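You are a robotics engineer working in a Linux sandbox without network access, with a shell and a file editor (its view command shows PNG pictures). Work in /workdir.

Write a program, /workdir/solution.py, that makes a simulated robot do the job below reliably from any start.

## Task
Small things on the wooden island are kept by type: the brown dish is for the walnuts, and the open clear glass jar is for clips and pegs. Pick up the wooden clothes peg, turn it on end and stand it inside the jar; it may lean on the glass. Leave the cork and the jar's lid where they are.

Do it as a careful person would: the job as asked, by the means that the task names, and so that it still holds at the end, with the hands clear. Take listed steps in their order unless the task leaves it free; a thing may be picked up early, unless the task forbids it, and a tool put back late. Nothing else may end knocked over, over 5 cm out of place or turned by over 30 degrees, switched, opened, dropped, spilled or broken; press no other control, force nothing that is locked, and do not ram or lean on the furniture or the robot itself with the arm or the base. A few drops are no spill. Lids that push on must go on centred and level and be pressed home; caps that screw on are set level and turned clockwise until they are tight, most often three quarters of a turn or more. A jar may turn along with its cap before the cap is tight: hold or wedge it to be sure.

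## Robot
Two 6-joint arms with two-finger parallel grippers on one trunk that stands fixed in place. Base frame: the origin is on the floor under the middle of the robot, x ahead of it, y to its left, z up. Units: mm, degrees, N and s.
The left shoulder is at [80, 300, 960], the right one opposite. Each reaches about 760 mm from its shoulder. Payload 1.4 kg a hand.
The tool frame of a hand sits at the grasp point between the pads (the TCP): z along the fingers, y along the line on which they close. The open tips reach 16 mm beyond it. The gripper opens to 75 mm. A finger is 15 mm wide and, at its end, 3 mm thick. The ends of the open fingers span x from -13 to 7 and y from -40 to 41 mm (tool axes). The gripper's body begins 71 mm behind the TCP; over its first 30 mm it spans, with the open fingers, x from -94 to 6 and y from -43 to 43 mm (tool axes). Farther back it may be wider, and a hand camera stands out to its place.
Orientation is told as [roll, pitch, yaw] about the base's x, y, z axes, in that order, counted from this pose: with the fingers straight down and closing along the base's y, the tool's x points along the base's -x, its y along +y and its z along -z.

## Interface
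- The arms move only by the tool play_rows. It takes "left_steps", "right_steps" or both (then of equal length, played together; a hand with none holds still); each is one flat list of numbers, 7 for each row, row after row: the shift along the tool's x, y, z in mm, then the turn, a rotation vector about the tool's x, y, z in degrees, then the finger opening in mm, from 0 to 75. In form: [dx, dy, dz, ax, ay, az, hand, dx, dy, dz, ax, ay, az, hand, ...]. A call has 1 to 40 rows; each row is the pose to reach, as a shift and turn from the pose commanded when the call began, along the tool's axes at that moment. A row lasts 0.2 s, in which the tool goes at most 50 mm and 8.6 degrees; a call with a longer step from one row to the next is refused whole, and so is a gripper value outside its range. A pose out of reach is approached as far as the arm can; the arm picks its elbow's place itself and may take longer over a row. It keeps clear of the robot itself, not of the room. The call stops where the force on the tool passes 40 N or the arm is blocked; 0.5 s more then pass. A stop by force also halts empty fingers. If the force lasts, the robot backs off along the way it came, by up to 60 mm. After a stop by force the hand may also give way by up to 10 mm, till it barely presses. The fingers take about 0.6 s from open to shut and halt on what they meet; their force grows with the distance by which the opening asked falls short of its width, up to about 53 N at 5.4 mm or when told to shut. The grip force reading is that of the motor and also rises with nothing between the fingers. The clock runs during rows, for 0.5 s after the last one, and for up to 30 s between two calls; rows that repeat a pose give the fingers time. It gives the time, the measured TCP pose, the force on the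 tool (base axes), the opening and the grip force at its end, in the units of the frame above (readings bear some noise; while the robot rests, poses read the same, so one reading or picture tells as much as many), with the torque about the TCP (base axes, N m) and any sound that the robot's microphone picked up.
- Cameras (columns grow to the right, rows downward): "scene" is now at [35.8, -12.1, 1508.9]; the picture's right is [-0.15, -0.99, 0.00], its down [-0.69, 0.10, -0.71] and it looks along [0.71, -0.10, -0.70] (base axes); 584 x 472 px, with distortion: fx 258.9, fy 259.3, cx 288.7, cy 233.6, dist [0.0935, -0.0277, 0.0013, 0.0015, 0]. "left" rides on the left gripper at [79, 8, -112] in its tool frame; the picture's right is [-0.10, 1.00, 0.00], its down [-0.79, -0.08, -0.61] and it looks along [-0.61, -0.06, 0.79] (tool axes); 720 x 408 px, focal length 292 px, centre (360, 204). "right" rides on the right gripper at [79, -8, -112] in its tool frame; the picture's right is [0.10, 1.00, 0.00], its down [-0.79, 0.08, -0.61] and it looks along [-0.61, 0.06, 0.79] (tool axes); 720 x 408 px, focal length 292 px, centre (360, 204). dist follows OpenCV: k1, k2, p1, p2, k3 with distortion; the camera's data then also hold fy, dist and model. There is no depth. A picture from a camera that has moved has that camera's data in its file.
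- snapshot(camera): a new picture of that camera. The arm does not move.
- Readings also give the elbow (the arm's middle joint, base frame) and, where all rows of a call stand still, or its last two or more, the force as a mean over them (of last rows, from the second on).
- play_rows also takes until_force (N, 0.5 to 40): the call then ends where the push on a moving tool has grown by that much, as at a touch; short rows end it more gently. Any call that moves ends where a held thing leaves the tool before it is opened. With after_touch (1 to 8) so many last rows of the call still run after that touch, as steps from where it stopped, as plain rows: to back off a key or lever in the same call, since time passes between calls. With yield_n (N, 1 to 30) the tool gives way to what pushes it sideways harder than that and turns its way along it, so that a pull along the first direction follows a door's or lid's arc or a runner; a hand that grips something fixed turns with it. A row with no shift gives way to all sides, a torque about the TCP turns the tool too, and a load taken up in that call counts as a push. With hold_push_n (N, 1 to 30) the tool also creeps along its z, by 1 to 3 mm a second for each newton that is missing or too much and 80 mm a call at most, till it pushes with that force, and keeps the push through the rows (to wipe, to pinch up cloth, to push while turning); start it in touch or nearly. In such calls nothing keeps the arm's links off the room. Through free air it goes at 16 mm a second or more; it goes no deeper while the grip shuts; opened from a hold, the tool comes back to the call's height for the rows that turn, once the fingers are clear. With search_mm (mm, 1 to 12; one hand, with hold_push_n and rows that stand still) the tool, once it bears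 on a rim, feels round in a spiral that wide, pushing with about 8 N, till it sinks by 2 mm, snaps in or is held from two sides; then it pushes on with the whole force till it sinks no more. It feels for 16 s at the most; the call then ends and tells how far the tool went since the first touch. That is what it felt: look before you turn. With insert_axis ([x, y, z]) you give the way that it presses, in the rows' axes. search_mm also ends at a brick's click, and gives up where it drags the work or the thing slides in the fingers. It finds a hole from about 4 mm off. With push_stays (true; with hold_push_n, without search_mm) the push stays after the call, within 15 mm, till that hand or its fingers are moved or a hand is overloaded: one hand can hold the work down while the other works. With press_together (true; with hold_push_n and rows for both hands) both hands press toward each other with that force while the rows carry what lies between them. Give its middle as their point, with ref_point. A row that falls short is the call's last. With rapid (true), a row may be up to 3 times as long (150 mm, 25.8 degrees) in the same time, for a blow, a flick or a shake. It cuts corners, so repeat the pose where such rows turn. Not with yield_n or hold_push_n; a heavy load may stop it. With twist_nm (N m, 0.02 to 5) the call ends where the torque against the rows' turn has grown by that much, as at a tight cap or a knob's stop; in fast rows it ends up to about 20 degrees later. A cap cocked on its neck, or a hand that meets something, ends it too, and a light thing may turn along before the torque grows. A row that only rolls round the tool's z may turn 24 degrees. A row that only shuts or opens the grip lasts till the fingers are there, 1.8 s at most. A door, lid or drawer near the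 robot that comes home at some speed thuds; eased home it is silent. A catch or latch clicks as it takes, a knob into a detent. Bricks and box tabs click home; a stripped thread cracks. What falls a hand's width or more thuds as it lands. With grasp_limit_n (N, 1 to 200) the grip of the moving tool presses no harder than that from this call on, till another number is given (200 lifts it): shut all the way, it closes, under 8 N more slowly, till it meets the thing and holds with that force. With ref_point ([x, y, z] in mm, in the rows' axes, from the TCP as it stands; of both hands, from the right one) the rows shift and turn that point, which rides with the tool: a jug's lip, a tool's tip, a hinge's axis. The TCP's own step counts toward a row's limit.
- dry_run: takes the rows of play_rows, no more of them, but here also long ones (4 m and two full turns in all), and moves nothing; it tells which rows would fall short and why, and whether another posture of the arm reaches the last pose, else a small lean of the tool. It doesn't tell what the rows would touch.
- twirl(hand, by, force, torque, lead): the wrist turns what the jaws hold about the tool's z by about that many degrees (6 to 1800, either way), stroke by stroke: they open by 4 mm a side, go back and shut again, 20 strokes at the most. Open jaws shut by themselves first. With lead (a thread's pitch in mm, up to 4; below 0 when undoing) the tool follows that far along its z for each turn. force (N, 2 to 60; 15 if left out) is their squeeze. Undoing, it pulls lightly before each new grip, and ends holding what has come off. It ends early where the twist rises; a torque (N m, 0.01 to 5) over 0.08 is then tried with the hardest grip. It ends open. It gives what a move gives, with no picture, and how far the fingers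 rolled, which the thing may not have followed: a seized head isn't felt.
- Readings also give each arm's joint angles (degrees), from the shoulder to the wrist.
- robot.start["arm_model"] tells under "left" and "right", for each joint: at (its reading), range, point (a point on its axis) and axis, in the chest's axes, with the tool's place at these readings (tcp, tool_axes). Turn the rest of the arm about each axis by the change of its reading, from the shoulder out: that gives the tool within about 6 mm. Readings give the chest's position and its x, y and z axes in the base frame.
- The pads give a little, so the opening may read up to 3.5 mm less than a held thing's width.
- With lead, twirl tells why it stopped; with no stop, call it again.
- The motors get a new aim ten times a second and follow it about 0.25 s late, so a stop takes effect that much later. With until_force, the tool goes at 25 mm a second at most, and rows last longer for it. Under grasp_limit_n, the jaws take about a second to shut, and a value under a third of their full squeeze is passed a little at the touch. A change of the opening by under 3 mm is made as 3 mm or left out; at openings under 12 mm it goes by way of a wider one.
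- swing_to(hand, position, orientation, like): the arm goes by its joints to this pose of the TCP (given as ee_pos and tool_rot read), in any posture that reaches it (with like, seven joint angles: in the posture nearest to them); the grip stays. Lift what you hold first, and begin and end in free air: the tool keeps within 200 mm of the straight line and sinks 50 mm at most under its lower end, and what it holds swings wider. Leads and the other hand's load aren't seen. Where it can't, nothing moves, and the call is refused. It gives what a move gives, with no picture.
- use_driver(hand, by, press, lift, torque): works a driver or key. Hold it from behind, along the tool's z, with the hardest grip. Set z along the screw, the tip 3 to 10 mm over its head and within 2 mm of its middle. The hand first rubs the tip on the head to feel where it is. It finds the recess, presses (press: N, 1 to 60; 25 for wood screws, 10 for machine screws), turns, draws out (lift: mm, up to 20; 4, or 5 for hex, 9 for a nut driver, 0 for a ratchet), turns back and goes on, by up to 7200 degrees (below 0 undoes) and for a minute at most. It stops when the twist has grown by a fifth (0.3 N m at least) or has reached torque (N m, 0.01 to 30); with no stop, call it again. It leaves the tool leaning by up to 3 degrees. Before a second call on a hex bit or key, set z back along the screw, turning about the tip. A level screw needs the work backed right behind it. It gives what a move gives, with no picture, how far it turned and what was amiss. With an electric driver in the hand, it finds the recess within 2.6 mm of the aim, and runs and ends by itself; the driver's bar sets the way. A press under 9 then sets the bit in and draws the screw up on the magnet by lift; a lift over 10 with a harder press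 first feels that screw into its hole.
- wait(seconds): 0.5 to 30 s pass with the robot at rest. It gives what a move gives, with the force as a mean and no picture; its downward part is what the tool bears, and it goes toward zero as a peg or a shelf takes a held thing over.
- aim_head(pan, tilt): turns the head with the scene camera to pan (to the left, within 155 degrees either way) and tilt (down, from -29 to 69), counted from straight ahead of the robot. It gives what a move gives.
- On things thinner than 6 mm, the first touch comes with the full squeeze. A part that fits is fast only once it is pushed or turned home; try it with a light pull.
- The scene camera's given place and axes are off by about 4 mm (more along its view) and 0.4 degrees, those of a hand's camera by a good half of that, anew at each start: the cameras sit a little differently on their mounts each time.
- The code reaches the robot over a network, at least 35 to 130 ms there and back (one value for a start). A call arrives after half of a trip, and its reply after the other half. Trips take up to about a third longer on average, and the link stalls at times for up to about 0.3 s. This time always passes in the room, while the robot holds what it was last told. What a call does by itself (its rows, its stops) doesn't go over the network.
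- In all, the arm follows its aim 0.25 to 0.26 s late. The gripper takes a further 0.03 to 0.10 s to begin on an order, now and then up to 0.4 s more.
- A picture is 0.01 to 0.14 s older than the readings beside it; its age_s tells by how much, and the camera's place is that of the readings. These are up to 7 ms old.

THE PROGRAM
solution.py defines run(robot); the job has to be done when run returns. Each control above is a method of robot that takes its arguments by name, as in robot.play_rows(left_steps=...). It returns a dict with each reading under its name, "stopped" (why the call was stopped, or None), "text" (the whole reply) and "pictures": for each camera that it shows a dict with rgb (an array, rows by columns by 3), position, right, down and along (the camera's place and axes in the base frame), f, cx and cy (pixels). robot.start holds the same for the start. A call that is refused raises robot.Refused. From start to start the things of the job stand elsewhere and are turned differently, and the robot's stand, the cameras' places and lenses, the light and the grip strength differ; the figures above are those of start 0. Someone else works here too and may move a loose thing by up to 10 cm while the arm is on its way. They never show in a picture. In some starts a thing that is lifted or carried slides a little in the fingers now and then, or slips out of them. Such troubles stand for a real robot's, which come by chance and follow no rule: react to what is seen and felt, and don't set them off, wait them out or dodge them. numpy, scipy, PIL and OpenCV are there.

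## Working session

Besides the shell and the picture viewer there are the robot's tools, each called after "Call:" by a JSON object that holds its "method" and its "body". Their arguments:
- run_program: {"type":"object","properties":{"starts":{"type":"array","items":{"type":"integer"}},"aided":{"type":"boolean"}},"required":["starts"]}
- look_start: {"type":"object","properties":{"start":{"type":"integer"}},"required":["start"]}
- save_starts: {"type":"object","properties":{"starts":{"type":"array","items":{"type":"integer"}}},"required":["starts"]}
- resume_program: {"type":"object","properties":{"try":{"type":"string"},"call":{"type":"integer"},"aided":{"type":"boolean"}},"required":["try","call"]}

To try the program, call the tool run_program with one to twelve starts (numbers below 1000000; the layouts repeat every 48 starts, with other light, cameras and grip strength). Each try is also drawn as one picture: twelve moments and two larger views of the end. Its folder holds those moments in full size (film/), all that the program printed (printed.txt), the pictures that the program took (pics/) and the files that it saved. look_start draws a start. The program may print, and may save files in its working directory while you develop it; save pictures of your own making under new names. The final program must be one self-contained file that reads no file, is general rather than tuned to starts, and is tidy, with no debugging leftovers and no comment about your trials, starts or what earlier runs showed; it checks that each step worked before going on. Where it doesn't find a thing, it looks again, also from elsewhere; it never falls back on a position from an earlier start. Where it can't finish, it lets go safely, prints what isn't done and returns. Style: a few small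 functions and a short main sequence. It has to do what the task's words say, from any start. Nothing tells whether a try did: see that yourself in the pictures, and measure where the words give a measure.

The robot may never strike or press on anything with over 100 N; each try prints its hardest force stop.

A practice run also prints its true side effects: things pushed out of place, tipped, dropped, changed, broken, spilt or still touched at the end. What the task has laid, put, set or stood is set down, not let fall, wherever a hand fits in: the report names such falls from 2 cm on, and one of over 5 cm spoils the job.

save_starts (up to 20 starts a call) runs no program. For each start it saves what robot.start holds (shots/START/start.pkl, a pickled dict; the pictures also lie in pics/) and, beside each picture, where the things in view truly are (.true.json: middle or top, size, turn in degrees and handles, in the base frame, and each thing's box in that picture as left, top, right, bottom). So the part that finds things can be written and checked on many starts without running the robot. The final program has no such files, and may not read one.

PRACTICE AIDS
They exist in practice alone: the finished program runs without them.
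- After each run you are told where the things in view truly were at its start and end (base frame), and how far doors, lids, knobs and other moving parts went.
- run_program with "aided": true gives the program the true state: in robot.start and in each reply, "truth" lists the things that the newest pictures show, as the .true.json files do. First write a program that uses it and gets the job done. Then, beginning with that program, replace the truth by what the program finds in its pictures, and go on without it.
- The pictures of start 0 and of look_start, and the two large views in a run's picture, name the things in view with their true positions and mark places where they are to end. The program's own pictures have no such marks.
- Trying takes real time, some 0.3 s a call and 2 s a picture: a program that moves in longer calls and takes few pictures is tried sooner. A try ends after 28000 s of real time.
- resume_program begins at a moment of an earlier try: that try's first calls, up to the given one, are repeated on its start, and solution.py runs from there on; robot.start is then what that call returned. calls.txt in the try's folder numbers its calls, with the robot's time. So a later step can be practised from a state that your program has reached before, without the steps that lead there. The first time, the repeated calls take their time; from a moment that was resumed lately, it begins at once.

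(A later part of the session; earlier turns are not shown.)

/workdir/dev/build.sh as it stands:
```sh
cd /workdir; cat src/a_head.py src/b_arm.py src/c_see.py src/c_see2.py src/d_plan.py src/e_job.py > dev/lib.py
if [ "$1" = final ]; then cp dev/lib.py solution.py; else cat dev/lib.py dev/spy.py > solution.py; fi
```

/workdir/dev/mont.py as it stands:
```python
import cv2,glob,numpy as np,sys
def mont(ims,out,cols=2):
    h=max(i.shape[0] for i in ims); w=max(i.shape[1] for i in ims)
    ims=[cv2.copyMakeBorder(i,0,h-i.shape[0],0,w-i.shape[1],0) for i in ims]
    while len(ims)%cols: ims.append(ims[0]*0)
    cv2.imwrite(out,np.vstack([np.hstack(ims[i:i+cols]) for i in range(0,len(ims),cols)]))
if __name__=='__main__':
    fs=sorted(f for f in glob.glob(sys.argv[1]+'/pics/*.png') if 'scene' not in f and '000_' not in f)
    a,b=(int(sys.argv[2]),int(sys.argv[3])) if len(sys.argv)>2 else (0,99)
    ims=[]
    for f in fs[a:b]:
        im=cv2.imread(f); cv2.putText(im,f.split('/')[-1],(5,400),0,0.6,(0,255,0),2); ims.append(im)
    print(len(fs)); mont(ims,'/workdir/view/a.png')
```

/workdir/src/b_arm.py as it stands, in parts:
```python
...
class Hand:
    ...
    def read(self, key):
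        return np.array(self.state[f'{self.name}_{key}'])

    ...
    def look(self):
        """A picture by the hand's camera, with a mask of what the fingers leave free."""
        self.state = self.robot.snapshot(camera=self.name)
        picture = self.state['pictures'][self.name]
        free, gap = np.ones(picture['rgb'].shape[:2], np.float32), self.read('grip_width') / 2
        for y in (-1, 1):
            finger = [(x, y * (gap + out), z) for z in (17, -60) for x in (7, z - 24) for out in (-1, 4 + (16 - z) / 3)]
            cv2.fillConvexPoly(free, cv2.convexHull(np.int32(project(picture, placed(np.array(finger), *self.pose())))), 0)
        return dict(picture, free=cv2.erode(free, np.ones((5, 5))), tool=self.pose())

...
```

```bash
cd /workdir; cat src/c_see.py src/c_see2.py
```

```text
# ---------------------------------------------------------------- pictures

def project(picture, points):
    offset = points - picture['position']
    depth = np.maximum(offset @ picture['along'], 1.)
    x, y = offset @ picture['right'] / depth, offset @ picture['down'] / depth
    if 'dist' in picture:
        k1, k2, p1, p2, k3 = picture['dist']
        r2 = np.minimum(x * x + y * y, 3.)
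        stretch = 1 + r2 * (k1 + r2 * (k2 + r2 * k3))
        x, y = (x * stretch + 2 * p1 * x * y + p2 * (r2 + 2 * x * x),
                y * stretch + 2 * p2 * x * y + p1 * (r2 + 2 * y * y))
    pixels = [picture['f'] * x + picture['cx'], picture.get('fy', picture['f']) * y + picture['cy']]
    return np.stack(pixels, -1).astype(np.float32)


def blur(image, sigma):
    return cv2.GaussianBlur(image, (0, 0), sigma)


def slopes(image):
    return cv2.Sobel(image, -1, 1, 0) / 8, cv2.Sobel(image, -1, 0, 1) / 8


def from_above(picture, height=0.):
    """The picture's log colours, drawn on the map of the table at that height."""
    colours = np.log(picture['rgb'].astype(np.float32) + 10)
    return cv2.remap(colours, project(picture, MAP + height * UP), None, cv2.INTER_CUBIC, borderMode=cv2.BORDER_REPLICATE)


def front_edge(picture):
    """The x at which the island's top begins, from the step between the dark cabinet and the top's lower edge."""
    strip = blur(from_above(picture, -TABLE_THICKNESS).mean(2), 1)[MAP_X < 660][:, np.abs(MAP_Y) < 150]
    return MAP_X[np.median(np.diff(strip, axis=0), axis=1).argmax()]


def clutter_map(picture, front, known=()):
    """From 0 to 1: where things show, apart from the known ones. Grain and reflections have no corners."""
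    across, along = slopes(blur(from_above(picture) @ np.float32([0.45, 0.35, 0.2]), 1.2))
    strong = np.sqrt(blur(across ** 2 + along ** 2, 3))
    across, along = across - ndimage.median_filter(across, (51, 1)), along - ndimage.median_filter(along, (1, 51))
    a, b, c = blur(across ** 2, 4), blur(across * along, 4), blur(along ** 2, 4)
    corners = np.sqrt(np.maximum((a + c) / 2 - np.hypot((a - c) / 2, b), 0))
    clutter = np.clip(np.maximum((corners - 0.011) / 0.010, (strong - 0.045) / 0.03), 0, 1)
    clutter[MAP_X < front + 16] = 0
    for *ends, width in known:
        cells = [(behind(picture['position'], end) - MAP[0, 0])[1::-1] / CELL for end in ends]
        cv2.line(clutter, *np.int32(cells), 0, int(width / CELL))
    return cv2.dilate(clutter, cv2.getStructuringElement(cv2.MORPH_ELLIPSE, (13, 13)))


def behind(eye, points):
    """The places on the table that the points hide from the eye."""
    return eye + (points - eye) * (eye[2] - TABLE) / (eye[2] - points[..., 2:])


# ---------------------------------------------------------------- matching shapes to pictures

def wire_frame(lines):
    """Points and tangents along polylines, with each point's weight and the two faces that meet there."""
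    rows = []
    for corners, weight, *faces in lines:
        for a, b in zip(np.array(corners[:-1], float), np.array(corners[1:], float)):
            count = int(np.linalg.norm(b - a) / 7) + 1
            rows += [(a + (b - a) * (k + 0.5) / count, unit(b - a), weight, faces) for k in range(count)]
    return Shape(*(np.float32(column) for column in zip(*rows)))


def circle(x, z, radius, count):
    return [(x + radius * np.cos(a), radius * np.sin(a), z) for a in np.linspace(0, 2 * np.pi, count + 1)]


def peg_shape():
    """The peg's edges about its middle: x points to the jaws, z along the spring's coil. No edge runs past the ends."""
    lines = []
    for z in (-5, 5):
        side = (0, 0, z / 5)
        lines += [(circle(-1.5, z, 3.2, 8), 1, side, side), ([(18, 0, z), (34, 0, z)], 1, side, side),
                  ([(36, -5, z), (36, 5, z)], 2, side, (1, 0, 0)), ([(2, 0.62 * z, z), (15, 1.25 * z, z)], 0.7, side, side),
                  ([(37, 0, z), (40, 0, z)], -1.5, side, side)]
        for y in (-1, 1):
            lines += [([(x, 6.4 * y, z) for x in (-35, -33, 32, 34)], 1, side, (0, y, 0)),
                      ([(-35, 4.7 * y, z), (-33, 4.4 * y, z), (-6, 1.05 * y, z)], 1, side, side),
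                      ([(7, 0.7 * y, z), (11.5, 2.7 * y, z), (16, 0.7 * y, z)], 1.5, side, side)]
            lines += [([(37 * x, 5.9 * y, z), (40 * x, 5.9 * y, z)], -1.5, side, (0, y, 0)) for x in (-1, 1)]
    for y in (-1, 1):
        lines += [([(x, 6 * y, -5), (x, 6 * y, 5)], 1, (0, y, 0), (x / 36, 0, 0)) for x in (-36, 15.5, 35.5)]
    return wire_frame(lines)


def jar_shape():
    """The jar's pale rings and its dark walls about the middle of its mouth, seen from along x."""
    around = (-1, 0, 0), (0, 0, 1)
    return wire_frame([(circle(0, height - JAR_HEIGHT, radius, 32), weight, *around) for radius, height, weight in JAR_RINGS])


PEG, JAR = peg_shape(), jar_shape()


def line_field(picture, cosine, sine, strength):
    """For each pixel: the doubled angle of the line through it, as a vector of length up to 1, and whether it is seen."""
    return np.dstack([cosine, sine, strength]) * (picture.get('free', 1) / strength)[..., None]


def edge_field(picture):
    x, y = slopes(blur(np.log(picture['rgb'].astype(np.float32) + 20), 0.8))
    xx, xy, yy = (blur(term.mean(2), 0.7) for term in (x * x, x * y, y * y))
    return line_field(picture, yy - xx, -2 * xy, xx + yy + 0.012 ** 2)


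def ring_field(picture, distance):
    """Pale lines as thick as the jar's rings are at that distance."""
    sigma = float(max(0.9, 0.9 * picture['f'] / distance))
    blue = blur(picture['rgb'][..., 2].astype(np.float32), sigma)
    xx, xy, yy = (cv2.Sobel(blue, -1, *orders) * sigma ** 2 / 4 for orders in ((2, 0), (1, 1), (0, 2)))
    pale = xx + yy < 0
    return line_field(picture, (xx - yy) * pale, 2 * xy * pale, np.hypot(xx - yy, 2 * xy) + 3)


def match(picture, field, shape, position, axes):
    """How well the shape's visible lines lie on those of the field at each pose, up to 1."""
    if len(position) > 1000:
        half = len(position) // 2
        return np.concatenate([match(picture, field, shape, position[part], axes[part]) for part in np.s_[:half, half:]])
    position, axes = np.float32(position), np.float32(axes)
    points = placed(shape.points, position, axes)
    pixels = project(picture, points)
    run = project(picture, points + shape.tangents @ np.swapaxes(axes, 1, 2)) - pixels
    x, y = run[..., 0], run[..., 1]
    seen = cv2.remap(field, pixels, None, cv2.INTER_LINEAR)
    agreement = (seen[..., 0] * (x * x - y * y) + seen[..., 1] * 2 * x * y) / (x * x + y * y + 0.01)
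    to_camera = np.einsum('ni,nij->nj', unit(picture['position'] - position), axes)
    weights = shape.weights * np.clip(4 * (to_camera @ np.swapaxes(shape.faces, 0, 1).swapaxes(1, 2)).max(0), 0, 1)
    agreement = np.maximum(agreement, np.where(shape.weights < 0, 0, -1))
    return (agreement * weights).sum(1) / ((weights.clip(0) * (0.25 + 0.75 * seen[..., 2])).sum(1) + 10)


def fit(picture, field, shape, poses, spread, steps):
    """The best score and pose of a shape, by a random search over the deviations that `poses` turns into poses."""
    def rate(guesses):
        return match(picture, soft, shape, *poses(guesses)) - 0.004 * np.square(guesses / spread).sum(1)

    random = np.random.default_rng(0)
    soft, guesses = blur(field, 1.5), random.normal(size=(40000, len(spread))) * spread
    for count, size in ((1000, 1), (300, 0.7), (150, 0.4), (100, 0.2), (50, 0.1)):
        guesses = guesses[np.argsort(-rate(guesses))[:count]]
        soft = blur(field, 0.4 + size)
        scores = rate(guesses)
        for _ in range(24):
            a, b = random.choice(guesses, (2, count))
            jumps = np.where(random.random((count, 1)) < 0.5, a - b, random.normal(size=a.shape) * steps * size)
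            jumps *= random.random((count, 1))
            trials = rate(guesses + jumps)
            guesses, scores = guesses + jumps * (trials > scores)[:, None], np.maximum(trials, scores)
    return scores.max(), *(part[scores.argmax()] for part in poses(guesses))


def fit_peg(pictures, pivot, axes, spread, lever=0.):
    """Score, middle and direction of the peg, which may be shifted along these axes and turned about the pivot.

    Its middle lies `lever` along x from the pivot. Either end may be the jaws, and any face may be up.
    Several pictures are for a held peg, which keeps its place in them while the background changes.
    """
    def poses(guess):
        turned = axes @ euler('ZYX', *guess[:, 3:6].T)
        lie = euler('ZX', 180 * (guess[:, 6] > 0), 90 * (np.abs(guess[:, 7]) > 1.2))
        return pivot + guess[:, :3] @ axes.T + lever * turned[..., 0], turned @ lie

    field = np.mean([edge_field(picture) for picture in pictures], 0)
    score, centre, found = fit(pictures[-1], field, PEG, poses, (*spread, 1, 1), (1.5, 1.5, 1.5, 2, 2, 2, 0, 0))
    return score, centre, found[:, 0] * np.sign(found[:, 0] @ axes[:, 0])


def fit_jar(picture, mouth, spread):
    """Score and place of the middle of the jar's mouth."""
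    def poses(guess):
        return mouth + guess[:, :3], euler('XY', *guess[:, 3:].T)

    field = ring_field(picture, np.linalg.norm(mouth - picture['position']))
    return fit(picture, field, JAR, poses, (spread, spread, min(spread, 10), 3, 3), (2, 2, 2, 1.5, 1.5))[:2]


def jar_scores(picture):
    """For each place on the map: how much the scene camera's picture looks like the jar standing there."""
    mouths = (MAP[::2, ::2] + JAR_HEIGHT * UP).reshape(-1, 3)
    scores = match(picture, ring_field(picture, 750), JAR, mouths, np.tile(np.eye(3), (len(mouths), 1, 1)))
    return cv2.resize(scores.reshape(MAP[::2, ::2].shape[:2]), MAP.shape[1::-1])


def peg_scores(picture):
    """For each heading and place on the map: how much it looks like a dark, busy bar amid plain wood."""
    grey = from_above(picture, 5) @ np.float32([0.5, 0.35, 0.15])
    fine, coarse = blur(grey, 0.7), blur(grey, 2)
    dark = cv2.morphologyEx(fine, cv2.MORPH_BLACKHAT, cv2.getStructuringElement(cv2.MORPH_ELLIPSE, (15, 15)))
    busy = blur(0.3 * dark + 3 * np.abs(fine - coarse), 2)
    free = picture.get('free', np.ones(picture['rgb'].shape[:2]))
    seen = cv2.remap(free, project(picture, MAP + 5 * UP), None, cv2.INTER_NEAREST) > 0
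    wood = np.median(grey[seen & (np.linalg.norm(MAP[..., :2] - (600, 0), axis=-1) < 250)])
    unlike_wood = np.where(seen, busy + np.maximum(wood - 0.4 - coarse, 0), 1)
    bar, around = [(x, 0) for x in range(-26, 27, 13)], [(-54, 0), (54, 0), *product(range(-40, 41, 20), (-22, 22))]
    scores = []
    for turn in euler('Z', HEADINGS)[:, :2, :2]:
        on, off = (np.stack([np.roll(image, -np.int32(np.round(turn @ point / CELL)), (0, 1)) for point in points])
                   for image, points in ((busy, bar), (unlike_wood, around)))
        on, off = on.min(0) + on.mean(0), off.max(0) + off.mean(0)
        scores.append((on - off) / (on + off + 0.12))
    return np.array(scores)


def peaks(scene, scores, count):
    """The cells of the map within the arms' reach that have the highest scores, some way apart."""
    x, y = MAP[..., 0], MAP[..., 1]
    cells = np.argwhere((scores == ndimage.maximum_filter(scores, 31)) & (x > scene.front) & (x < 850) & (np.abs(y) < 370))
    return [tuple(cell) for cell in cells[np.argsort(-scores[tuple(cells.T)])[:count]]]
```

```bash
cd /workdir; cat src/d_plan.py src/e_job.py
```

```text
# ---------------------------------------------------------------- choosing poses

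def hand_outline():
    """Points on the outside of the fingers, the gripper's body, the wrist and the camera (tool frame)."""
    fingers = [(x, y * (OPEN / 2 + 2 + (16 - z) * (0.3 if x > 0 else 0.15)), z) for z in range(16, -69, -14)
               for x in (6, (z - 17) / 2, z - 23) for y in (-1, 1)]
    body = product((-94, -69, -44, -19, 6), (-43, -21, 0, 21, 43), (-71, -101))
    wrist = [(-44 + 36 * np.cos(a), 36 * np.sin(a), z) for a in np.arange(8) * np.pi / 4 for z in (-135, -170, -205)]
    camera = product((30, 50, 70, 96), (-20, 0, 20), (-106, -126))
    return np.array([*fingers, *body, *wrist, *camera], float)


HAND = hand_outline()
WOBBLE = 0.08 * np.linalg.norm(HAND - TIP, axis=1)  # how far each point may lie from where it is read


def azimuth(vector):
    return np.degrees(np.arctan2(vector[..., 1], vector[..., 0]))


def outward(side, position):
    return unit((position - shoulder(side)) * [1, 1, 0])


def clutter_at(scene, points):
    return ndimage.map_coordinates(scene.clutter, np.moveaxis((points - MAP[0, 0])[..., :2], -1, 0) / CELL, order=0)


def risk(scene, position, axes):
    """The cost of coming near things at each pose; about 200 where the hand may well touch one.

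    A point is blocked where the scene camera saw a thing both in its direction and on the table under it.
    """
    points = placed(HAND, position, axes) - WOBBLE[:, None] * UP
    blocked = np.minimum(clutter_at(scene, points), clutter_at(scene, behind(scene.picture['position'], points)))
    from_jar = np.linalg.norm((points - scene.jar)[..., :2], axis=-1) - JAR_RADIUS - WOBBLE
    from_jar = np.maximum(from_jar, points[..., 2] - TABLE - JAR_HEIGHT).min(-1)
    danger = np.maximum.reduce([blocked.max(-1) * (0.8 + 3 * blocked.mean(-1)), 1 - from_jar / 20,
                                (TABLE + 2 - points[..., 2].min(-1)) / 8 - 0.5]).clip(0)
    return 50 * danger + 150 * danger ** 3


def view_pose(scene, hand, target, nearest):
    """How poor the best view of the target by the hand's camera is, and the pose for it."""
    tilt, distance = np.array(list(product(range(5, 60, 3), range(nearest, 700, 20)))).T
    axes = tool_axes(azimuth(shoulder(hand.side) - target), -tilt)
    position = target - distance[:, None] * (axes @ SIGHT) - axes @ CAMERA
    usable = (spare(hand.side, position, axes) > 6) & (position[:, 2] > CRUISE - 10)
    cost = np.where(usable, distance + 2 * np.abs(tilt - 15) + 3 * risk(scene, position, axes), np.inf)
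    return cost.min(), position[cost.argmin()], axes[cost.argmin()]


def mouth_pose(side, direction, target, point, least_tilt):
    """The steepest pose, tilted that way, that brings a point of the tool to the target; and its tilt."""
    tilts = np.arange(least_tilt, 96)
    axes = tool_axes(direction + 180, -tilts)
    position = target - axes @ point
    room = spare(side, position, axes)
    best = np.argmax(np.minimum(room, 8))
    return position[best], axes[best], tilts[best] if room[best] > 0 else np.inf


def way_in(scene, hand):
    """The hand's best way into the jar: the fingertips' corner ends that far past the mouth's middle and that deep."""
    ways = [Way(np.inf, 0, 45, 0, 0)]
    for aside, forward in product(range(-32, 33, 8), (8, 0, -8, -16)):
        direction = azimuth(scene.jar - shoulder(hand.side)) + aside
        target = scene.jar + euler('Z', direction) @ [forward, 0, JAR_HEIGHT - 4]
        position, axes, tilt = mouth_pose(hand.side, direction, target, TIP_CORNER, 45)
        if np.isfinite(tilt):
            depth = (forward + 20) / np.tan(np.radians(tilt)) - 3.5
            near = risk(scene._replace(jar=np.zeros(3)), position - (depth - 4) * UP, axes)
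            ways.append(Way(2.5 * (25 - depth) + abs(aside) / 3 + near, direction, tilt, forward, depth))
    return min(ways)


def grasp_pose(grasp, centre, heading):
    """The tool's pose with the fingertips on the table, on both sides of the peg."""
    axes = tool_axes(heading + grasp.turn + grasp.skew, grasp.tilt, grasp.lean)
    along = euler('Z', heading + grasp.turn)[..., 0]
    rise = 6.5 * np.abs(axes[..., 2, 0]) + OPEN / 2 * np.abs(axes[..., 2, 1])
    return centre + np.asarray(grasp.offset)[..., None] * along + rise[..., None] * UP - axes @ TIP, axes


def hover_over(side, position):
    """A place above the given one; far out it lies nearer the shoulder, to stay within reach."""
    far = np.clip(np.linalg.norm(position - shoulder(side), axis=-1, keepdims=True) - 380, 0, 140) / 4
    return position + 60 * UP - far * outward(side, position)


def grasp_cost(scene, grasp, centre, heading):
    """How awkward each grasp is; infinite where it is out of reach."""
    side = grasp.hand.side
    position, axes = grasp_pose(grasp, centre, heading)
    hover = hover_over(side, position)
    room = np.minimum.reduce([spare(side, p, axes) for p in (position, position + 14 * UP, hover)])
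    cost, usable = np.full(room.shape, np.inf), room > 2
    if usable.any():
        near = np.max([risk(scene, p[usable], axes[usable]) for p in (position, hover, hover + 40 * UP)], 0)
        cost[usable] = near + 2 * np.maximum(10 - room[usable], 0)
    return cost + np.abs(grasp.lean) + np.square(grasp.lean) / 20 + np.square(grasp.skew) / 50


def end_grasps(scene, hand, skews, leans, less_tilts):
    """The hand's grasps at the peg's ends, and how awkward each is at the jar."""
    way = way_in(scene, hand)
    tilt = np.clip(92 - way.tilt - way.forward, 10, 30)
    turn, skew, less, lean = np.array(list(product((0, 180), skews, less_tilts, leans))).T
    offset = np.full(len(turn), END_GRIP - 5 - PEG_LENGTH / 2)
    return Grasp(hand, turn, skew, tilt - less, lean, offset), way.cost + less + np.abs(skew) / 2


def middle_grasps(hand):
    choices = product((0, 180), range(-36, 37, 9), range(-50, 31, 5), range(-18, 19, 6), range(-24, 25, 8))
    grasps = Grasp(hand, *np.array(list(choices)).T)
    return grasps, np.square(grasps.tilt + 5) / 120 + np.square(grasps.offset) / 30


def cheapest(scene, grasps, extra):
    """The cost of the best of the given grasps, and that grasp."""
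    cost = grasp_cost(scene, grasps, scene.peg, scene.heading) + extra
    return cost.min(), Grasp(grasps.hand, *(values[cost.argmin()] for values in grasps[1:]))


def choose_spot(scene, hands, grasp):
    """Cost, place and heading for laying the held peg down so that it can be taken by its end, or brought nearer."""
    x, y, heading = np.array(list(product(np.arange(scene.front + 45, scene.front + 260, 20),
                                          range(-260, 261, 20), range(0, 360, 12)))).T
    spots = np.column_stack([x, y, np.full(len(x), TABLE)])
    cost = grasp_cost(scene, grasp._replace(skew=0), spots, heading) + np.linalg.norm(spots - scene.peg, axis=1) / 40
    cost += np.maximum(scene.front + 100 - x, 0) / 8
    for along in np.linspace(-0.6, 0.6, 5) * PEG_LENGTH:
        point = spots + along * euler('Z', heading)[..., 0]
        cost += 60 * clutter_at(scene, point) + 60 * (np.linalg.norm(point - scene.jar, axis=1) < JAR_RADIUS + 45)
    keep = np.argsort(cost)[:1500]
    spots, heading, cost, onward = spots[keep], heading[keep], cost[keep], [np.full(len(keep), 999.)]
    for hand in hands:
        grasps, extra = end_grasps(scene, hand, (0,), (-4, 0, 4), (0,))
        reach = spots - shoulder(hand.side)
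        askew = np.abs(np.sin(np.radians(azimuth(reach) - heading)))
        onward.append(extra[0] + grasp_cost(scene, grasps, spots[:, None], heading[:, None]).min(1))
        onward.append(extra[0] + np.linalg.norm(reach, axis=1) / 8 + 30 * askew)
    cost += np.min(onward, 0)
    return cost.min(), spots[cost.argmin()], heading[cost.argmin()]


def choose_grasp(scene, hands, detour):
    """The best grasp, and where to lay the peg down with it: nowhere, if it is one at the peg's end."""
    options = []
    for hand in hands:
        at_ends = end_grasps(scene, hand, range(-20, 21, 5), range(-8, 9, 4), (0, 4, 8))
        options.append((*cheapest(scene, *at_ends), None))
        cost, grasp = cheapest(scene, *middle_grasps(hand))
        if np.isfinite(cost):
            onward, *spot = choose_spot(scene, hands, grasp)
            options.append((cost + onward + detour, grasp, spot))
    cost, grasp, spot = min(options, key=lambda option: option[0])
    if cost > 900:
        raise Setback('no arm has a way to the peg')
    return grasp, spot


# ---------------------------------------------------------------- finding the things

def look_over(scene, hands, scores, height):
    """Show the likeliest places, and then the rest of the table, to the camera of whichever hand sees them better."""
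    rest = [(scene.front + x, y, TABLE) for x in (110, 280) for y in (0, 190, -190)]
    for place in np.array([MAP[cell] for cell in peaks(scene, scores, 4)] + rest):
        views = [view_pose(scene, hand, place + height * UP, 280) for hand in hands]
        best = np.argmin([view[0] for view in views])
        if np.isfinite(views[best][0]):
            hands[1 - best].park()
            hands[best].go(*views[best][1:])
            yield place, hands[best].look()


def survey(robot, hands):
    """A fresh look at the table with the hands out of the way: its edge, what stands on it, and the jar."""
    for hand in hands:
        hand.park()
    robot.aim_head(pan=0, tilt=48)
    overview = robot.snapshot(camera='scene')['pictures']['scene']
    front = front_edge(overview)
    scene = Scene(overview, front, clutter_map(overview, front))
    for place, picture in look_over(scene, hands, jar_scores(overview), 40):
        score, mouth = fit_jar(picture, place + JAR_HEIGHT * UP, 35)
        if score > 0.3:
            return scene._replace(jar=np.append(mouth[:2], TABLE))
    raise Setback('the jar is not to be seen')


def sightings(scene, picture):
    """Score, middle and heading of whatever could be the peg in a hand's picture."""
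    bars = peg_scores(picture)
    for cell in peaks(scene, bars.max(0), 3):
        bar = bars[:, cell[0], cell[1]]
        near, outside = np.linalg.norm(MAP[cell] - picture['position']) < 520, np.linalg.norm(MAP[cell] - scene.jar) > 25
        if near and outside and bar.max() > 0.25:
            axes = euler('Z', HEADINGS[bar.argmax()])
            score, centre, direction = fit_peg([picture], MAP[cell] + 5 * UP, axes, (6, 6, 7, 7, 3, 3))
            yield score + bar.max(), centre, azimuth(direction)


def find_peg(scene, hands):
    """The scene with the peg in it. A hand's camera knows the peg best, the scene camera its place."""
    bars, found = peg_scores(scene.picture), []
    for _, picture in look_over(scene, hands, bars.max(0), 0):
        found += sightings(scene, picture)
        if any(score > 1.05 for score, *_ in found):
            break
    score, centre, heading = max(found, key=lambda sighting: sighting[0], default=(0, None, None))
    if score < 0.9:
        raise Setback('the peg is not to be seen')
    askew = (HEADINGS - heading + 90) % 180 - 90
    bars -= np.square(askew / 35)[:, None, None] + np.square((MAP - centre)[..., :2] / 90).sum(-1)
    turn, *cell = np.unravel_index(bars.argmax(), bars.shape)
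    peg, heading = MAP[tuple(cell)], heading + askew[turn] / 2
    half = euler('Z', heading)[:, 0] * PEG_LENGTH / 2
    known = (peg - half, peg + half, 64), (scene.jar, scene.jar + JAR_HEIGHT * UP, 110)
    return scene._replace(peg=peg, heading=heading, clutter=clutter_map(scene.picture, scene.front, known))


def view_jar(scene, hand):
    """Two pictures with the jar beside the fingers, and its mouth in each."""
    mouth, pictures, mouths = scene.jar + JAR_HEIGHT * UP, [], []
    for aside in (-55, 55):
        target = mouth + aside * np.cross(UP, outward(hand.side, mouth)) - 25 * UP
        hand.go(*view_pose(scene, hand, target, 250)[1:])
        picture = hand.look()
        score, seen = fit_jar(picture, mouth, 12)
        if score > 0.3:
            pictures.append(picture)
            mouths.append(seen)
    if not mouths or np.ptp(mouths, axis=0).max() > 18:
        raise Setback('the jar is not where it was')
    return pictures, mouths


def peg_in_jar(scene, hand):
    scores = []
    for picture, mouth in zip(*view_jar(scene, hand)):
        upright = euler('ZY', azimuth(mouth - picture['position']), -90)
        middle = mouth + (JAR_FLOOR + PEG_LENGTH / 2 - JAR_HEIGHT) * UP
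        scores.append(fit_peg([picture], middle, upright, (2, 3, 8, 5, 18, 25))[0])
    return min(scores) > 0.3 and max(scores) > 0.36


# ---------------------------------------------------------------- the steps of the job

def approach(hand, position, axes):
    hover = hover_over(hand.side, position)
    hand.go(hover, axes)
    hand.settle(hover, axes, within=8)


def back_off(hand):
    here, facing = hand.pose()
    hand.line(here + 14 * UP, facing)
    hand.line(hover_over(hand.side, here), facing)


def pick_up(scene, grasp):
    """Close in on the peg by the hand's camera, grip it and lift it."""
    hand, centre, heading = grasp.hand, scene.peg + 5 * UP, scene.heading
    hand.opening = OPEN
    approach(hand, *grasp_pose(grasp, scene.peg, heading))
    for lift, spread in ((30, (14, 14, 7, 7, 3, 3)), (16, (6, 5, 5, 4, 3, 3))):
        score, centre, direction = fit_peg([hand.look()], centre, euler('Z', heading), spread)
        if score < 0.4 or np.linalg.norm((centre - scene.peg)[:2]) > 40:
            raise Setback('the peg is not where it was')
        heading = azimuth(direction)
        position, axes = grasp_pose(grasp, centre - 5 * UP, heading)
        hand.settle(position + lift * UP, axes)
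    hand.touch_down(2.4)
    hand.grip(AJAR + abs(grasp.skew) / 4)
    hand.touch_down(0.8)
    hand.grip(0)
    if not hand.holds_peg():
        hand.grip(OPEN)
    back_off(hand)
    if not hand.holds_peg():
        raise Setback('the fingers missed the peg')


def lay_down(grasp, spot, heading):
    hand = grasp.hand
    position, axes = grasp_pose(grasp._replace(skew=0), spot, heading)
    approach(hand, position, axes)
    hand.settle(position + 26 * UP, axes, within=5)
    hand.touch_down(3.4)
    hand.grip(OPEN)
    back_off(hand)


def held_foot(grasp, pictures):
    """Where the held peg's free end is in the tool frame."""
    here, facing = pictures[-1]['tool']
    tilt = np.radians(grasp.tilt)
    pivot = TIP + [0, 0, 6.5 * np.tan(tilt) - 5.5 / np.cos(tilt)]
    axes = facing @ euler('Y', -grasp.tilt) * [1, -1, -1]
    score, centre, direction = fit_peg(pictures, here + facing @ pivot, axes, (6, 1.5, 1.5, 5, 12, 6), 30)
    if score < 0.35:
        raise Setback('the peg is not to be seen in the fingers')
    return (centre + direction * PEG_LENGTH / 2 - here) @ facing


def stand_in_jar(scene, grasp):
    """Lead the peg's foot through the mouth, follow it with the fingertips and let go just over the floor."""
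    hand = grasp.hand
    pictures, mouths = view_jar(scene, hand)
    foot, mouth, way = held_foot(grasp, pictures), np.mean(mouths, 0), way_in(scene, hand)
    ahead = euler('Z', way.direction)[:, 0]
    hang = tool_axes(way.direction + 180, -way.tilt) @ (foot - TIP_CORNER)
    if np.linalg.norm((hang + way.forward * ahead)[:2]) > 17 or hang[2] > -44:
        raise Setback('the peg has shifted in the fingers')
    depth = min(way.depth, JAR_HEIGHT - JAR_FLOOR + hang[2] - 1)

    def pose(share, forward, height):
        point = foot + share * (TIP_CORNER - foot)
        return mouth_pose(hand.side, way.direction, mouth + forward * ahead + height * UP, point, way.tilt)[:2]

    hand.go(*pose(0, -25, 30))
    hand.settle(*pose(0, 0, 16), within=3, step=10)
    hand.settle(*pose(0.6, way.forward / 2, 0), within=4, step=6)
    score, mouth = fit_jar(hand.look(), mouth, 6)
    if score < 0.27:
        raise Setback('the jar is not round the peg')
    hand.settle(*pose(1, way.forward, -depth), within=3, step=4)
    hand.grip(AJAR)
    hand.line(*pose(1, way.forward - 12, 14), step=6)
    hand.line(*pose(1, -50, 45))


def carry(scene, grasp, spot):
    """Take the peg to the spot, or without one into the jar; if that fails, it is laid back where it was."""
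    try:
        pick_up(scene, grasp)
        if spot is None:
            stand_in_jar(scene, grasp)
    finally:
        if grasp.hand.holds_peg():
            lay_down(grasp, *(spot or (scene.peg, scene.heading)))


def run(robot):
    hands = [Hand(robot, 'left'), Hand(robot, 'right')]
    at_jar, done = None, False
    for attempt in range(ATTEMPTS):
        try:
            scene = survey(robot, hands)
            if at_jar:
                hands[at_jar is hands[0]].park()
                done = peg_in_jar(scene, at_jar)
            if done:
                break
            scene = find_peg(scene, hands)
            grasp, spot = choose_grasp(scene, hands, detour=25 + 10 * attempt)
            hands[grasp.hand is hands[0]].park()
            at_jar = None if spot else grasp.hand
            carry(scene, grasp, spot)
        except Setback as setback:
            print(setback)
    for hand in hands:
        hand.park()
    print('The peg stands in the jar.' if done else 'Not done: the peg was not seen standing in the jar.')
```

```bash
cd /workdir; cat dev/spy.py dev/data.py
```

```text
# ---- development logging
import pickle, time
LOG=[]; TRUTH={}; TXT=open('log.txt','w'); np.set_printoptions(precision=1,suppress=True,linewidth=200)
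def say(*a): print(*a,file=TXT,flush=True)
def note(r):
    for t in r.get('truth',[]):
        if 'centre' in t: TRUTH[t['name']]=t
        elif 'top' in t: TRUTH['goal']=t
def tp():
    t=TRUTH.get('clothes peg'); return t and (t['centre'],t['yaw'],t['tilt'],t['foot_top_z'])
class Spy:
    def __init__(s,robot): s.robot=robot; s.start=robot.start; s.Refused=robot.Refused; note(s.start); s.n=0
    def __getattr__(s,n):
        def f(**kw):
            r=getattr(s.robot,n)(**kw); note(r); s.n+=1
            if n=='play_rows':
                h='left' if 'left_steps' in kw else 'right'; rows=kw[h+'_steps']
                say(f"  #{s.n} {r['clock']} {h[0]} n{len(rows)//7} {'T' if 'hold_push_n' in kw else 'd'}{np.linalg.norm(rows[-7:-4]):.0f}",r[h+'_ee_pos'],r[h+'_ft_force'],r[h+'_grip_width'],np.round(r[h+'_joint angles']).astype(int),(r['stopped'] or '')[:70])
            return r
        return f
def wrap(name,show):
    f=globals()[name]
    def g(*a,**k):
        try: r=f(*a,**k)
        except Setback as e: say('SETBACK in',name,e); raise
        show(r,*a); return r
    globals()[name]=g
def keep(name,r,a): LOG.append(dict(tag=name,args=a,out=r,truth=dict(TRUTH))); return len(LOG)-1
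wrap('fit_peg',lambda r,*a: say(' fit_peg',keep('peg',r,a),a[3][:2],'%.2f'%r[0],r[1],'az %.0f el %.0f'%(azimuth(r[2]),np.degrees(np.arcsin(r[2][2]))),'|',tp()))
wrap('fit_jar',lambda r,*a: say(' fit_jar',keep('jar',r,a),a[2],'%.2f'%r[0],r[1],'|',TRUTH.get('goal',{}).get('top')))
wrap('find_peg',lambda r,*a: say('FOUND',keep('scene',tuple(r),None),r.peg,'%.0f'%r.heading,r.jar,'|',tp()))
wrap('choose_grasp',lambda r,*a: say('GRASP',r[0].hand.name,np.array(r[0][1:]),r[1] and (r[1][0],float(r[1][1])),np.array(way_in(a[0],r[0].hand))))
wrap('held_foot',lambda r,*a: say('FOOT',r))
wrap('peg_in_jar',lambda r,*a: say('INJAR',r,tp()))
for _n in ('pick_up','lay_down','stand_in_jar','survey'): wrap(_n,lambda r,*a,_n=_n: say('done',_n))
_s=sightings
def sightings(*a):
    r=list(_s(*a)); say(' sightings',[('%.2f'%q[0],q[1][:2].round()) for q in r]); return r
_run=run
def run(robot):
    try: _run(Spy(robot))
    finally: pickle.dump(LOG,open('log.pkl','wb'))
import pickle,glob,sys,numpy as np,cv2
sys.path.insert(0,'/workdir/dev'); sys.path.insert(0,'/workdir')
from mont import mont
np.set_printoptions(precision=2,suppress=True,linewidth=170)
def logs(tags,pat=('runs/010*','runs/011*')):
    out=[]
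    for p in pat:
        for d in sorted(glob.glob('/workdir/'+p)):
            for k,l in enumerate(pickle.load(open(d+'/log.pkl','rb'))):
                if l['tag'] in tags: l['id']=d.split('/')[-1].replace('_start','s')+f'.{k}'; out.append(l)
    return out
def bgr(p): return p['rgb'][...,::-1].copy()
from lib import *
import lib
class FakeHand(Hand):
    def __init__(s,l): s.l=l; s.name=l['hand']; s.side=1 if s.name=='left' else -1
    def read(s,k): return s.l['width']
    def pose(s): return s.l['pose']
    def look(s): return s.l['pic']
def draw(pic,shape,pos,axes,box=None,z=2,text='',size=80):
    uv=project(pic,placed(shape.points,pos,axes)); c=project(pic,pos)
    v=unit(pic['position']-pos)@axes; vis=(shape.faces@v).max(1)>0.1
    c=(uv.max(0)+uv.min(0))/2
    M=np.float32([[z,0,z*(size-c[0])],[0,z,z*(size-c[1])]])
    im=cv2.warpAffine(bgr(pic),M,(int(2*size*z),)*2,flags=cv2.INTER_CUBIC)
    for u in uv[vis]: cv2.circle(im,tuple(np.int32(np.round(M@[*u,1]))),1,(255,0,0),-1)
    cv2.putText(im,text,(3,14),0,0.45,(0,0,0),3); cv2.putText(im,text,(3,14),0,0.45,(0,255,0),1)
    return im
```

Call:
{"method": "run_program", "body": {"starts": [0,1,3,4], "aided": true}}

```text
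start 0: the program crashed; ended at 17 s after 6 calls; force stops 0; side effects: none; picture: runs/014_start0/film.png
truly, at the start (base frame, mm): clothes peg middle [589.0, 4.0, 925.0], turned -33.0 degrees; nut jar top [501.0, -147.0, 924.0], turned -140.0 degrees; cork middle [497.0, 200.0, 939.0], turned 90.0 degrees; nut cracker lever middle [460.0, -393.0, 1062.0], turned to -31.9 degrees (shut -32.0, open 9.0); nut cracker middle [460.0, -400.0, 957.0], turned -90.0 degrees; walnut middle [639.0, -452.0, 944.0], turned 113.0 degrees; jar lid middle [660.0, 100.0, 927.0], turned 90.0 degrees; nut jar middle [501.0, -147.0, 964.0], turned -140.0 degrees; walnut middle [660.0, -416.0, 944.0], turned 113.0 degrees; side plate middle [660.0, -440.0, 932.0], turned 95.0 degrees
truly, at the end (base frame, mm): clothes peg middle [589.0, 4.0, 925.0], turned -33.0 degrees; nut jar top [501.0, -147.0, 924.0], turned -140.0 degrees; nut jar middle [501.0, -147.0, 964.0], turned -140.0 degrees; nut cracker lever middle [460.0, -393.0, 1062.0], turned to -31.9 degrees (shut -32.0, open 9.0); nut cracker middle [460.0, -400.0, 957.0], turned -90.0 degrees; cork middle [497.0, 200.0, 939.0], turned 90.0 degrees; walnut middle [660.0, -416.0, 944.0], turned 113.0 degrees; walnut middle [639.0, -452.0, 944.0], turned 113.0 degrees; side plate middle [660.0, -440.0, 932.0], turned 95.0 degrees; jar lid middle [660.0, 100.0, 927.0], turned 90.0 degrees; walnut middle [681.0, -452.0, 944.0], turned 103.0 degrees
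truly, parts that move: nut cracker lever turns from -32 (shut) to 9 (open) degrees: -31.9 at the start, -31.9 to -31.9 on the way, -31.9 at the end
Traceback (most recent call last):
  File "solution.py", line 831, in run
    try: _run(Spy(robot))
         ~~~~^^^^^^^^^^^^
  File "solution.py", line 773, in run
    scene = survey(robot, hands)
  File "solution.py", line 814, in g
    try: r=f(*a,**k)
           ~^^^^^^^^
  File "solution.py", line 608, in survey
    for place, picture in look_over(scene, hands, jar_scores(overview), 40):
                          ~~~~~~~~~^^^^^^^^^^^^^^^^^^^^^^^^^^^^^^^^^^^^^^^^
  File "solution.py", line 597, in look_over
    yield place, hands[best].look()
                 ~~~~~~~~~~~~~~~~^^
  File "solution.py", line 198, in look
    free, gap = np.ones(picture['rgb'].shape[:2], np.float32), self.read('grip_width') / 2
                                                               ~~~~~~~~~^^^^^^^^^^^^^^
  File "solution.py", line 126, in read
    return np.array(self.state[f'{self.name}_{key}'])
                    ~~~~~~~~~~^^^^^^^^^^^^^^^^^^^^^^
KeyError: 'right_grip_width'

start 1: the program crashed; ended at 19 s after 6 calls; force stops 0; side effects: none; picture: runs/014_start1/film.png
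truly, at the start (base frame, mm): clothes peg middle [511.0, -5.0, 925.0], turned -48.0 degrees; nut jar top [546.0, -132.0, 924.0], turned -14.0 degrees; nut cracker middle [560.0, -400.0, 957.0], turned -90.0 degrees; nut jar middle [546.0, -132.0, 964.0], turned -14.0 degrees; cork middle [550.0, 133.0, 939.0], turned 90.0 degrees; nut cracker lever middle [560.0, -393.0, 1062.0], turned to -31.9 degrees (shut -32.0, open 9.0); compactor start key middle [585.0, 316.0, 732.0], slid to -0.0 (shut 0.0, open 4.0)
truly, at the end (base frame, mm): clothes peg middle [511.0, -5.0, 925.0], turned -48.0 degrees; nut jar top [546.0, -132.0, 924.0], turned -14.0 degrees; nut jar middle [546.0, -132.0, 964.0], turned -14.0 degrees; nut cracker lever middle [560.0, -393.0, 1062.0], turned to -31.9 degrees (shut -32.0, open 9.0); nut cracker middle [560.0, -400.0, 957.0], turned -90.0 degrees; cork middle [550.0, 133.0, 939.0], turned 90.0 degrees; walnut middle [760.0, -416.0, 944.0], turned 113.0 degrees; walnut middle [739.0, -452.0, 944.0], turned 113.0 degrees; jar lid middle [760.0, 100.0, 927.0], turned 90.0 degrees; side plate middle [760.0, -440.0, 932.0], turned 95.0 degrees; walnut middle [781.0, -452.0, 944.0], turned 103.0 degrees
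truly, parts that move: nut cracker lever turns from -32 (shut) to 9 (open) degrees: -31.9 at the start, -31.9 to -31.9 on the way, -31.9 at the end; compactor start key slides from 0 (shut) to 4 (open) mm: -0 at the start, -0 to -0 on the way, -0 at the end
Traceback (most recent call last):
  File "solution.py", line 831, in run
    try: _run(Spy(robot))
         ~~~~^^^^^^^^^^^^
  File "solution.py", line 773, in run
    scene = survey(robot, hands)
  File "solution.py", line 814, in g
    try: r=f(*a,**k)
           ~^^^^^^^^
  File "solution.py", line 608, in survey
    for place, picture in look_over(scene, hands, jar_scores(overview), 40):
                          ~~~~~~~~~^^^^^^^^^^^^^^^^^^^^^^^^^^^^^^^^^^^^^^^^
  File "solution.py", line 597, in look_over
    yield place, hands[best].look()
                 ~~~~~~~~~~~~~~~~^^
  File "solution.py", line 198, in look
    free, gap = np.ones(picture['rgb'].shape[:2], np.float32), self.read('grip_width') / 2
                                                               ~~~~~~~~~^^^^^^^^^^^^^^
  File "solution.py", line 126, in read
    return np.array(self.state[f'{self.name}_{key}'])
                    ~~~~~~~~~~^^^^^^^^^^^^^^^^^^^^^^
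KeyError: 'right_grip_width'

start 3: the program crashed; ended at 16 s after 6 calls; force stops 0; side effects: none; picture: runs/014_start3/film.png
truly, at the start (base frame, mm): clothes peg middle [568.0, 17.0, 925.0], turned 52.0 degrees; nut jar top [577.0, -178.0, 924.0], turned -105.0 degrees; cork middle [408.0, 200.0, 939.0], turned 90.0 degrees; nut cracker lever middle [460.0, -393.0, 1062.0], turned to -31.9 degrees (shut -32.0, open 9.0); nut cracker middle [460.0, -400.0, 957.0], turned -90.0 degrees; walnut middle [639.0, -452.0, 944.0], turned 113.0 degrees; jar lid middle [660.0, 100.0, 927.0], turned 90.0 degrees; walnut middle [660.0, -416.0, 944.0], turned 113.0 degrees; side plate middle [660.0, -440.0, 932.0], turned 95.0 degrees; nut jar middle [577.0, -178.0, 964.0], turned -105.0 degrees
truly, at the end (base frame, mm): clothes peg middle [568.0, 17.0, 925.0], turned 52.0 degrees; nut jar top [577.0, -178.0, 924.0], turned -105.0 degrees; nut cracker lever middle [460.0, -393.0, 1062.0], turned to -31.9 degrees (shut -32.0, open 9.0); nut jar middle [577.0, -178.0, 964.0], turned -105.0 degrees; cork middle [408.0, 200.0, 939.0], turned 90.0 degrees; jar lid middle [660.0, 100.0, 927.0], turned 90.0 degrees; nut cracker middle [460.0, -400.0, 957.0], turned -90.0 degrees; walnut middle [639.0, -452.0, 944.0], turned 113.0 degrees; walnut middle [660.0, -416.0, 944.0], turned 113.0 degrees; side plate middle [660.0, -440.0, 932.0], turned 95.0 degrees; walnut middle [681.0, -452.0, 944.0], turned 103.0 degrees
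truly, parts that move: nut cracker lever turns from -32 (shut) to 9 (open) degrees: -31.9 at the start, -31.9 to -31.9 on the way, -31.9 at the end
Traceback (most recent call last):
  File "solution.py", line 831, in run
    try: _run(Spy(robot))
         ~~~~^^^^^^^^^^^^
  File "solution.py", line 773, in run
    scene = survey(robot, hands)
  File "solution.py", line 814, in g
    try: r=f(*a,**k)
           ~^^^^^^^^
  File "solution.py", line 608, in survey
    for place, picture in look_over(scene, hands, jar_scores(overview), 40):
                          ~~~~~~~~~^^^^^^^^^^^^^^^^^^^^^^^^^^^^^^^^^^^^^^^^
  File "solution.py", line 597, in look_over
    yield place, hands[best].look()
                 ~~~~~~~~~~~~~~~~^^
  File "solution.py", line 198, in look
    free, gap = np.ones(picture['rgb'].shape[:2], np.float32), self.read('grip_width') / 2
                                                               ~~~~~~~~~^^^^^^^^^^^^^^
  File "solution.py", line 126, in read
    return np.array(self.state[f'{self.name}_{key}'])
                    ~~~~~~~~~~^^^^^^^^^^^^^^^^^^^^^^
KeyError: 'left_grip_width'

start 4: the program crashed; ended at 16 s after 6 calls; force stops 0; side effects: none; picture: runs/014_start4/film.png
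truly, at the start (base frame, mm): clothes peg middle [394.0, 195.0, 925.0], turned -120.0 degrees; nut jar top [495.0, 51.0, 924.0], turned 9.0 degrees; cork middle [450.0, 344.0, 939.0], turned 90.0 degrees; nut cracker lever middle [460.0, -293.0, 1062.0], turned to -31.9 degrees (shut -32.0, open 9.0); nut cracker middle [460.0, -300.0, 957.0], turned -90.0 degrees; nut jar middle [495.0, 51.0, 964.0], turned 9.0 degrees; jar lid middle [660.0, 200.0, 927.0], turned 90.0 degrees; walnut middle [639.0, -352.0, 944.0], turned 113.0 degrees
truly, at the end (base frame, mm): clothes peg middle [394.0, 195.0, 925.0], turned -120.0 degrees; nut jar top [495.0, 51.0, 924.0], turned 9.0 degrees; nut jar middle [495.0, 51.0, 964.0], turned 9.0 degrees; nut cracker lever middle [460.0, -293.0, 1062.0], turned to -31.9 degrees (shut -32.0, open 9.0); nut cracker middle [460.0, -300.0, 957.0], turned -90.0 degrees; jar lid middle [660.0, 200.0, 927.0], turned 90.0 degrees; cork middle [450.0, 344.0, 939.0], turned 90.0 degrees; walnut middle [639.0, -352.0, 944.0], turned 113.0 degrees; walnut middle [660.0, -316.0, 944.0], turned 113.0 degrees; side plate middle [660.0, -340.0, 932.0], turned 95.0 degrees; walnut middle [681.0, -352.0, 944.0], turned 103.0 degrees
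truly, parts that move: nut cracker lever turns from -32 (shut) to 9 (open) degrees: -31.9 at the start, -31.9 to -31.9 on the way, -31.9 at the end
Traceback (most recent call last):
  File "solution.py", line 831, in run
    try: _run(Spy(robot))
         ~~~~^^^^^^^^^^^^
  File "solution.py", line 773, in run
    scene = survey(robot, hands)
  File "solution.py", line 814, in g
    try: r=f(*a,**k)
           ~^^^^^^^^
  File "solution.py", line 608, in survey
    for place, picture in look_over(scene, hands, jar_scores(overview), 40):
                          ~~~~~~~~~^^^^^^^^^^^^^^^^^^^^^^^^^^^^^^^^^^^^^^^^
  File "solution.py", line 597, in look_over
    yield place, hands[best].look()
                 ~~~~~~~~~~~~~~~~^^
  File "solution.py", line 198, in look
    free, gap = np.ones(picture['rgb'].shape[:2], np.float32), self.read('grip_width') / 2
                                                               ~~~~~~~~~^^^^^^^^^^^^^^
  File "solution.py", line 126, in read
    return np.array(self.state[f'{self.name}_{key}'])
                    ~~~~~~~~~~^^^^^^^^^^^^^^^^^^^^^^
KeyError: 'left_grip_width'
```

```bash
cd /workdir; python - <<'E'
p='src/b_arm.py'; s=open(p).read()
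s=s.replace("""        self.state = self.robot.snapshot(camera=self.name)
        picture = self.state['pictures'][self.name]
""","""        picture = self.robot.snapshot(camera=self.name)['pictures'][self.name]
""")
open(p,'w').write(s)
E
sh dev/build.sh
```

```text
(no output)
```

Call:
{"method": "run_program", "body": {"starts": [1,3], "aided": true}}

```text
start 1: the program ran to its end; ended at 130 s after 57 calls; force stops 0; side effects: none; picture: runs/015_start1/film.png
truly, at the start (base frame, mm): clothes peg middle [511.0, -5.0, 925.0], turned -48.0 degrees; nut jar top [546.0, -132.0, 924.0], turned -14.0 degrees; nut cracker middle [560.0, -400.0, 957.0], turned -90.0 degrees; nut jar middle [546.0, -132.0, 964.0], turned -14.0 degrees; cork middle [550.0, 133.0, 939.0], turned 90.0 degrees; nut cracker lever middle [560.0, -393.0, 1062.0], turned to -31.9 degrees (shut -32.0, open 9.0); compactor start key middle [585.0, 316.0, 732.0], slid to -0.0 (shut 0.0, open 4.0)
truly, at the end (base frame, mm): clothes peg middle [554.0, -133.0, 960.0], turned -163.0 degrees; nut jar top [546.0, -132.0, 924.0], turned -14.0 degrees; nut cracker lever middle [560.0, -393.0, 1062.0], turned to -31.9 degrees (shut -32.0, open 9.0); nut cracker middle [560.0, -400.0, 957.0], turned -90.0 degrees; nut jar middle [546.0, -132.0, 964.0], turned -14.0 degrees; cork middle [550.0, 133.0, 939.0], turned 90.0 degrees
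truly, parts that move: nut cracker lever turns from -32 (shut) to 9 (open) degrees: -31.9 at the start, -31.9 to -31.9 on the way, -31.9 at the end; compactor start key slides from 0 (shut) to 4 (open) mm: -0 at the start, -0 to -0 on the way, -0 at the end
the peg is not where it was
The peg stands in the jar.

start 3: the program ran to its end; ended at 194 s after 87 calls; force stops 0; side effects: none; picture: runs/015_start3/film.png
truly, at the start (base frame, mm): clothes peg middle [568.0, 17.0, 925.0], turned 52.0 degrees; nut jar top [577.0, -178.0, 924.0], turned -105.0 degrees; cork middle [408.0, 200.0, 939.0], turned 90.0 degrees; nut cracker lever middle [460.0, -393.0, 1062.0], turned to -31.9 degrees (shut -32.0, open 9.0); nut cracker middle [460.0, -400.0, 957.0], turned -90.0 degrees; walnut middle [639.0, -452.0, 944.0], turned 113.0 degrees; jar lid middle [660.0, 100.0, 927.0], turned 90.0 degrees; walnut middle [660.0, -416.0, 944.0], turned 113.0 degrees; side plate middle [660.0, -440.0, 932.0], turned 95.0 degrees; nut jar middle [577.0, -178.0, 964.0], turned -105.0 degrees
truly, at the end (base frame, mm): clothes peg middle [583.0, -179.0, 960.0], turned -172.0 degrees; nut jar top [577.0, -178.0, 924.0], turned -105.0 degrees; nut cracker lever middle [460.0, -393.0, 1062.0], turned to -31.9 degrees (shut -32.0, open 9.0); cork middle [408.0, 200.0, 939.0], turned 90.0 degrees; nut cracker middle [460.0, -400.0, 957.0], turned -90.0 degrees; nut jar middle [577.0, -178.0, 964.0], turned -105.0 degrees; walnut middle [639.0, -452.0, 944.0], turned 113.0 degrees; walnut middle [660.0, -416.0, 944.0], turned 113.0 degrees; side plate middle [660.0, -440.0, 932.0], turned 95.0 degrees; walnut middle [681.0, -452.0, 944.0], turned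 103.0 degrees; jar lid middle [660.0, 100.0, 927.0], turned 90.0 degrees
truly, parts that move: nut cracker lever turns from -32 (shut) to 9 (open) degrees: -31.9 at the start, -31.9 to -31.9 on the way, -31.9 at the end
the peg is not where it was
The peg stands in the jar.
```

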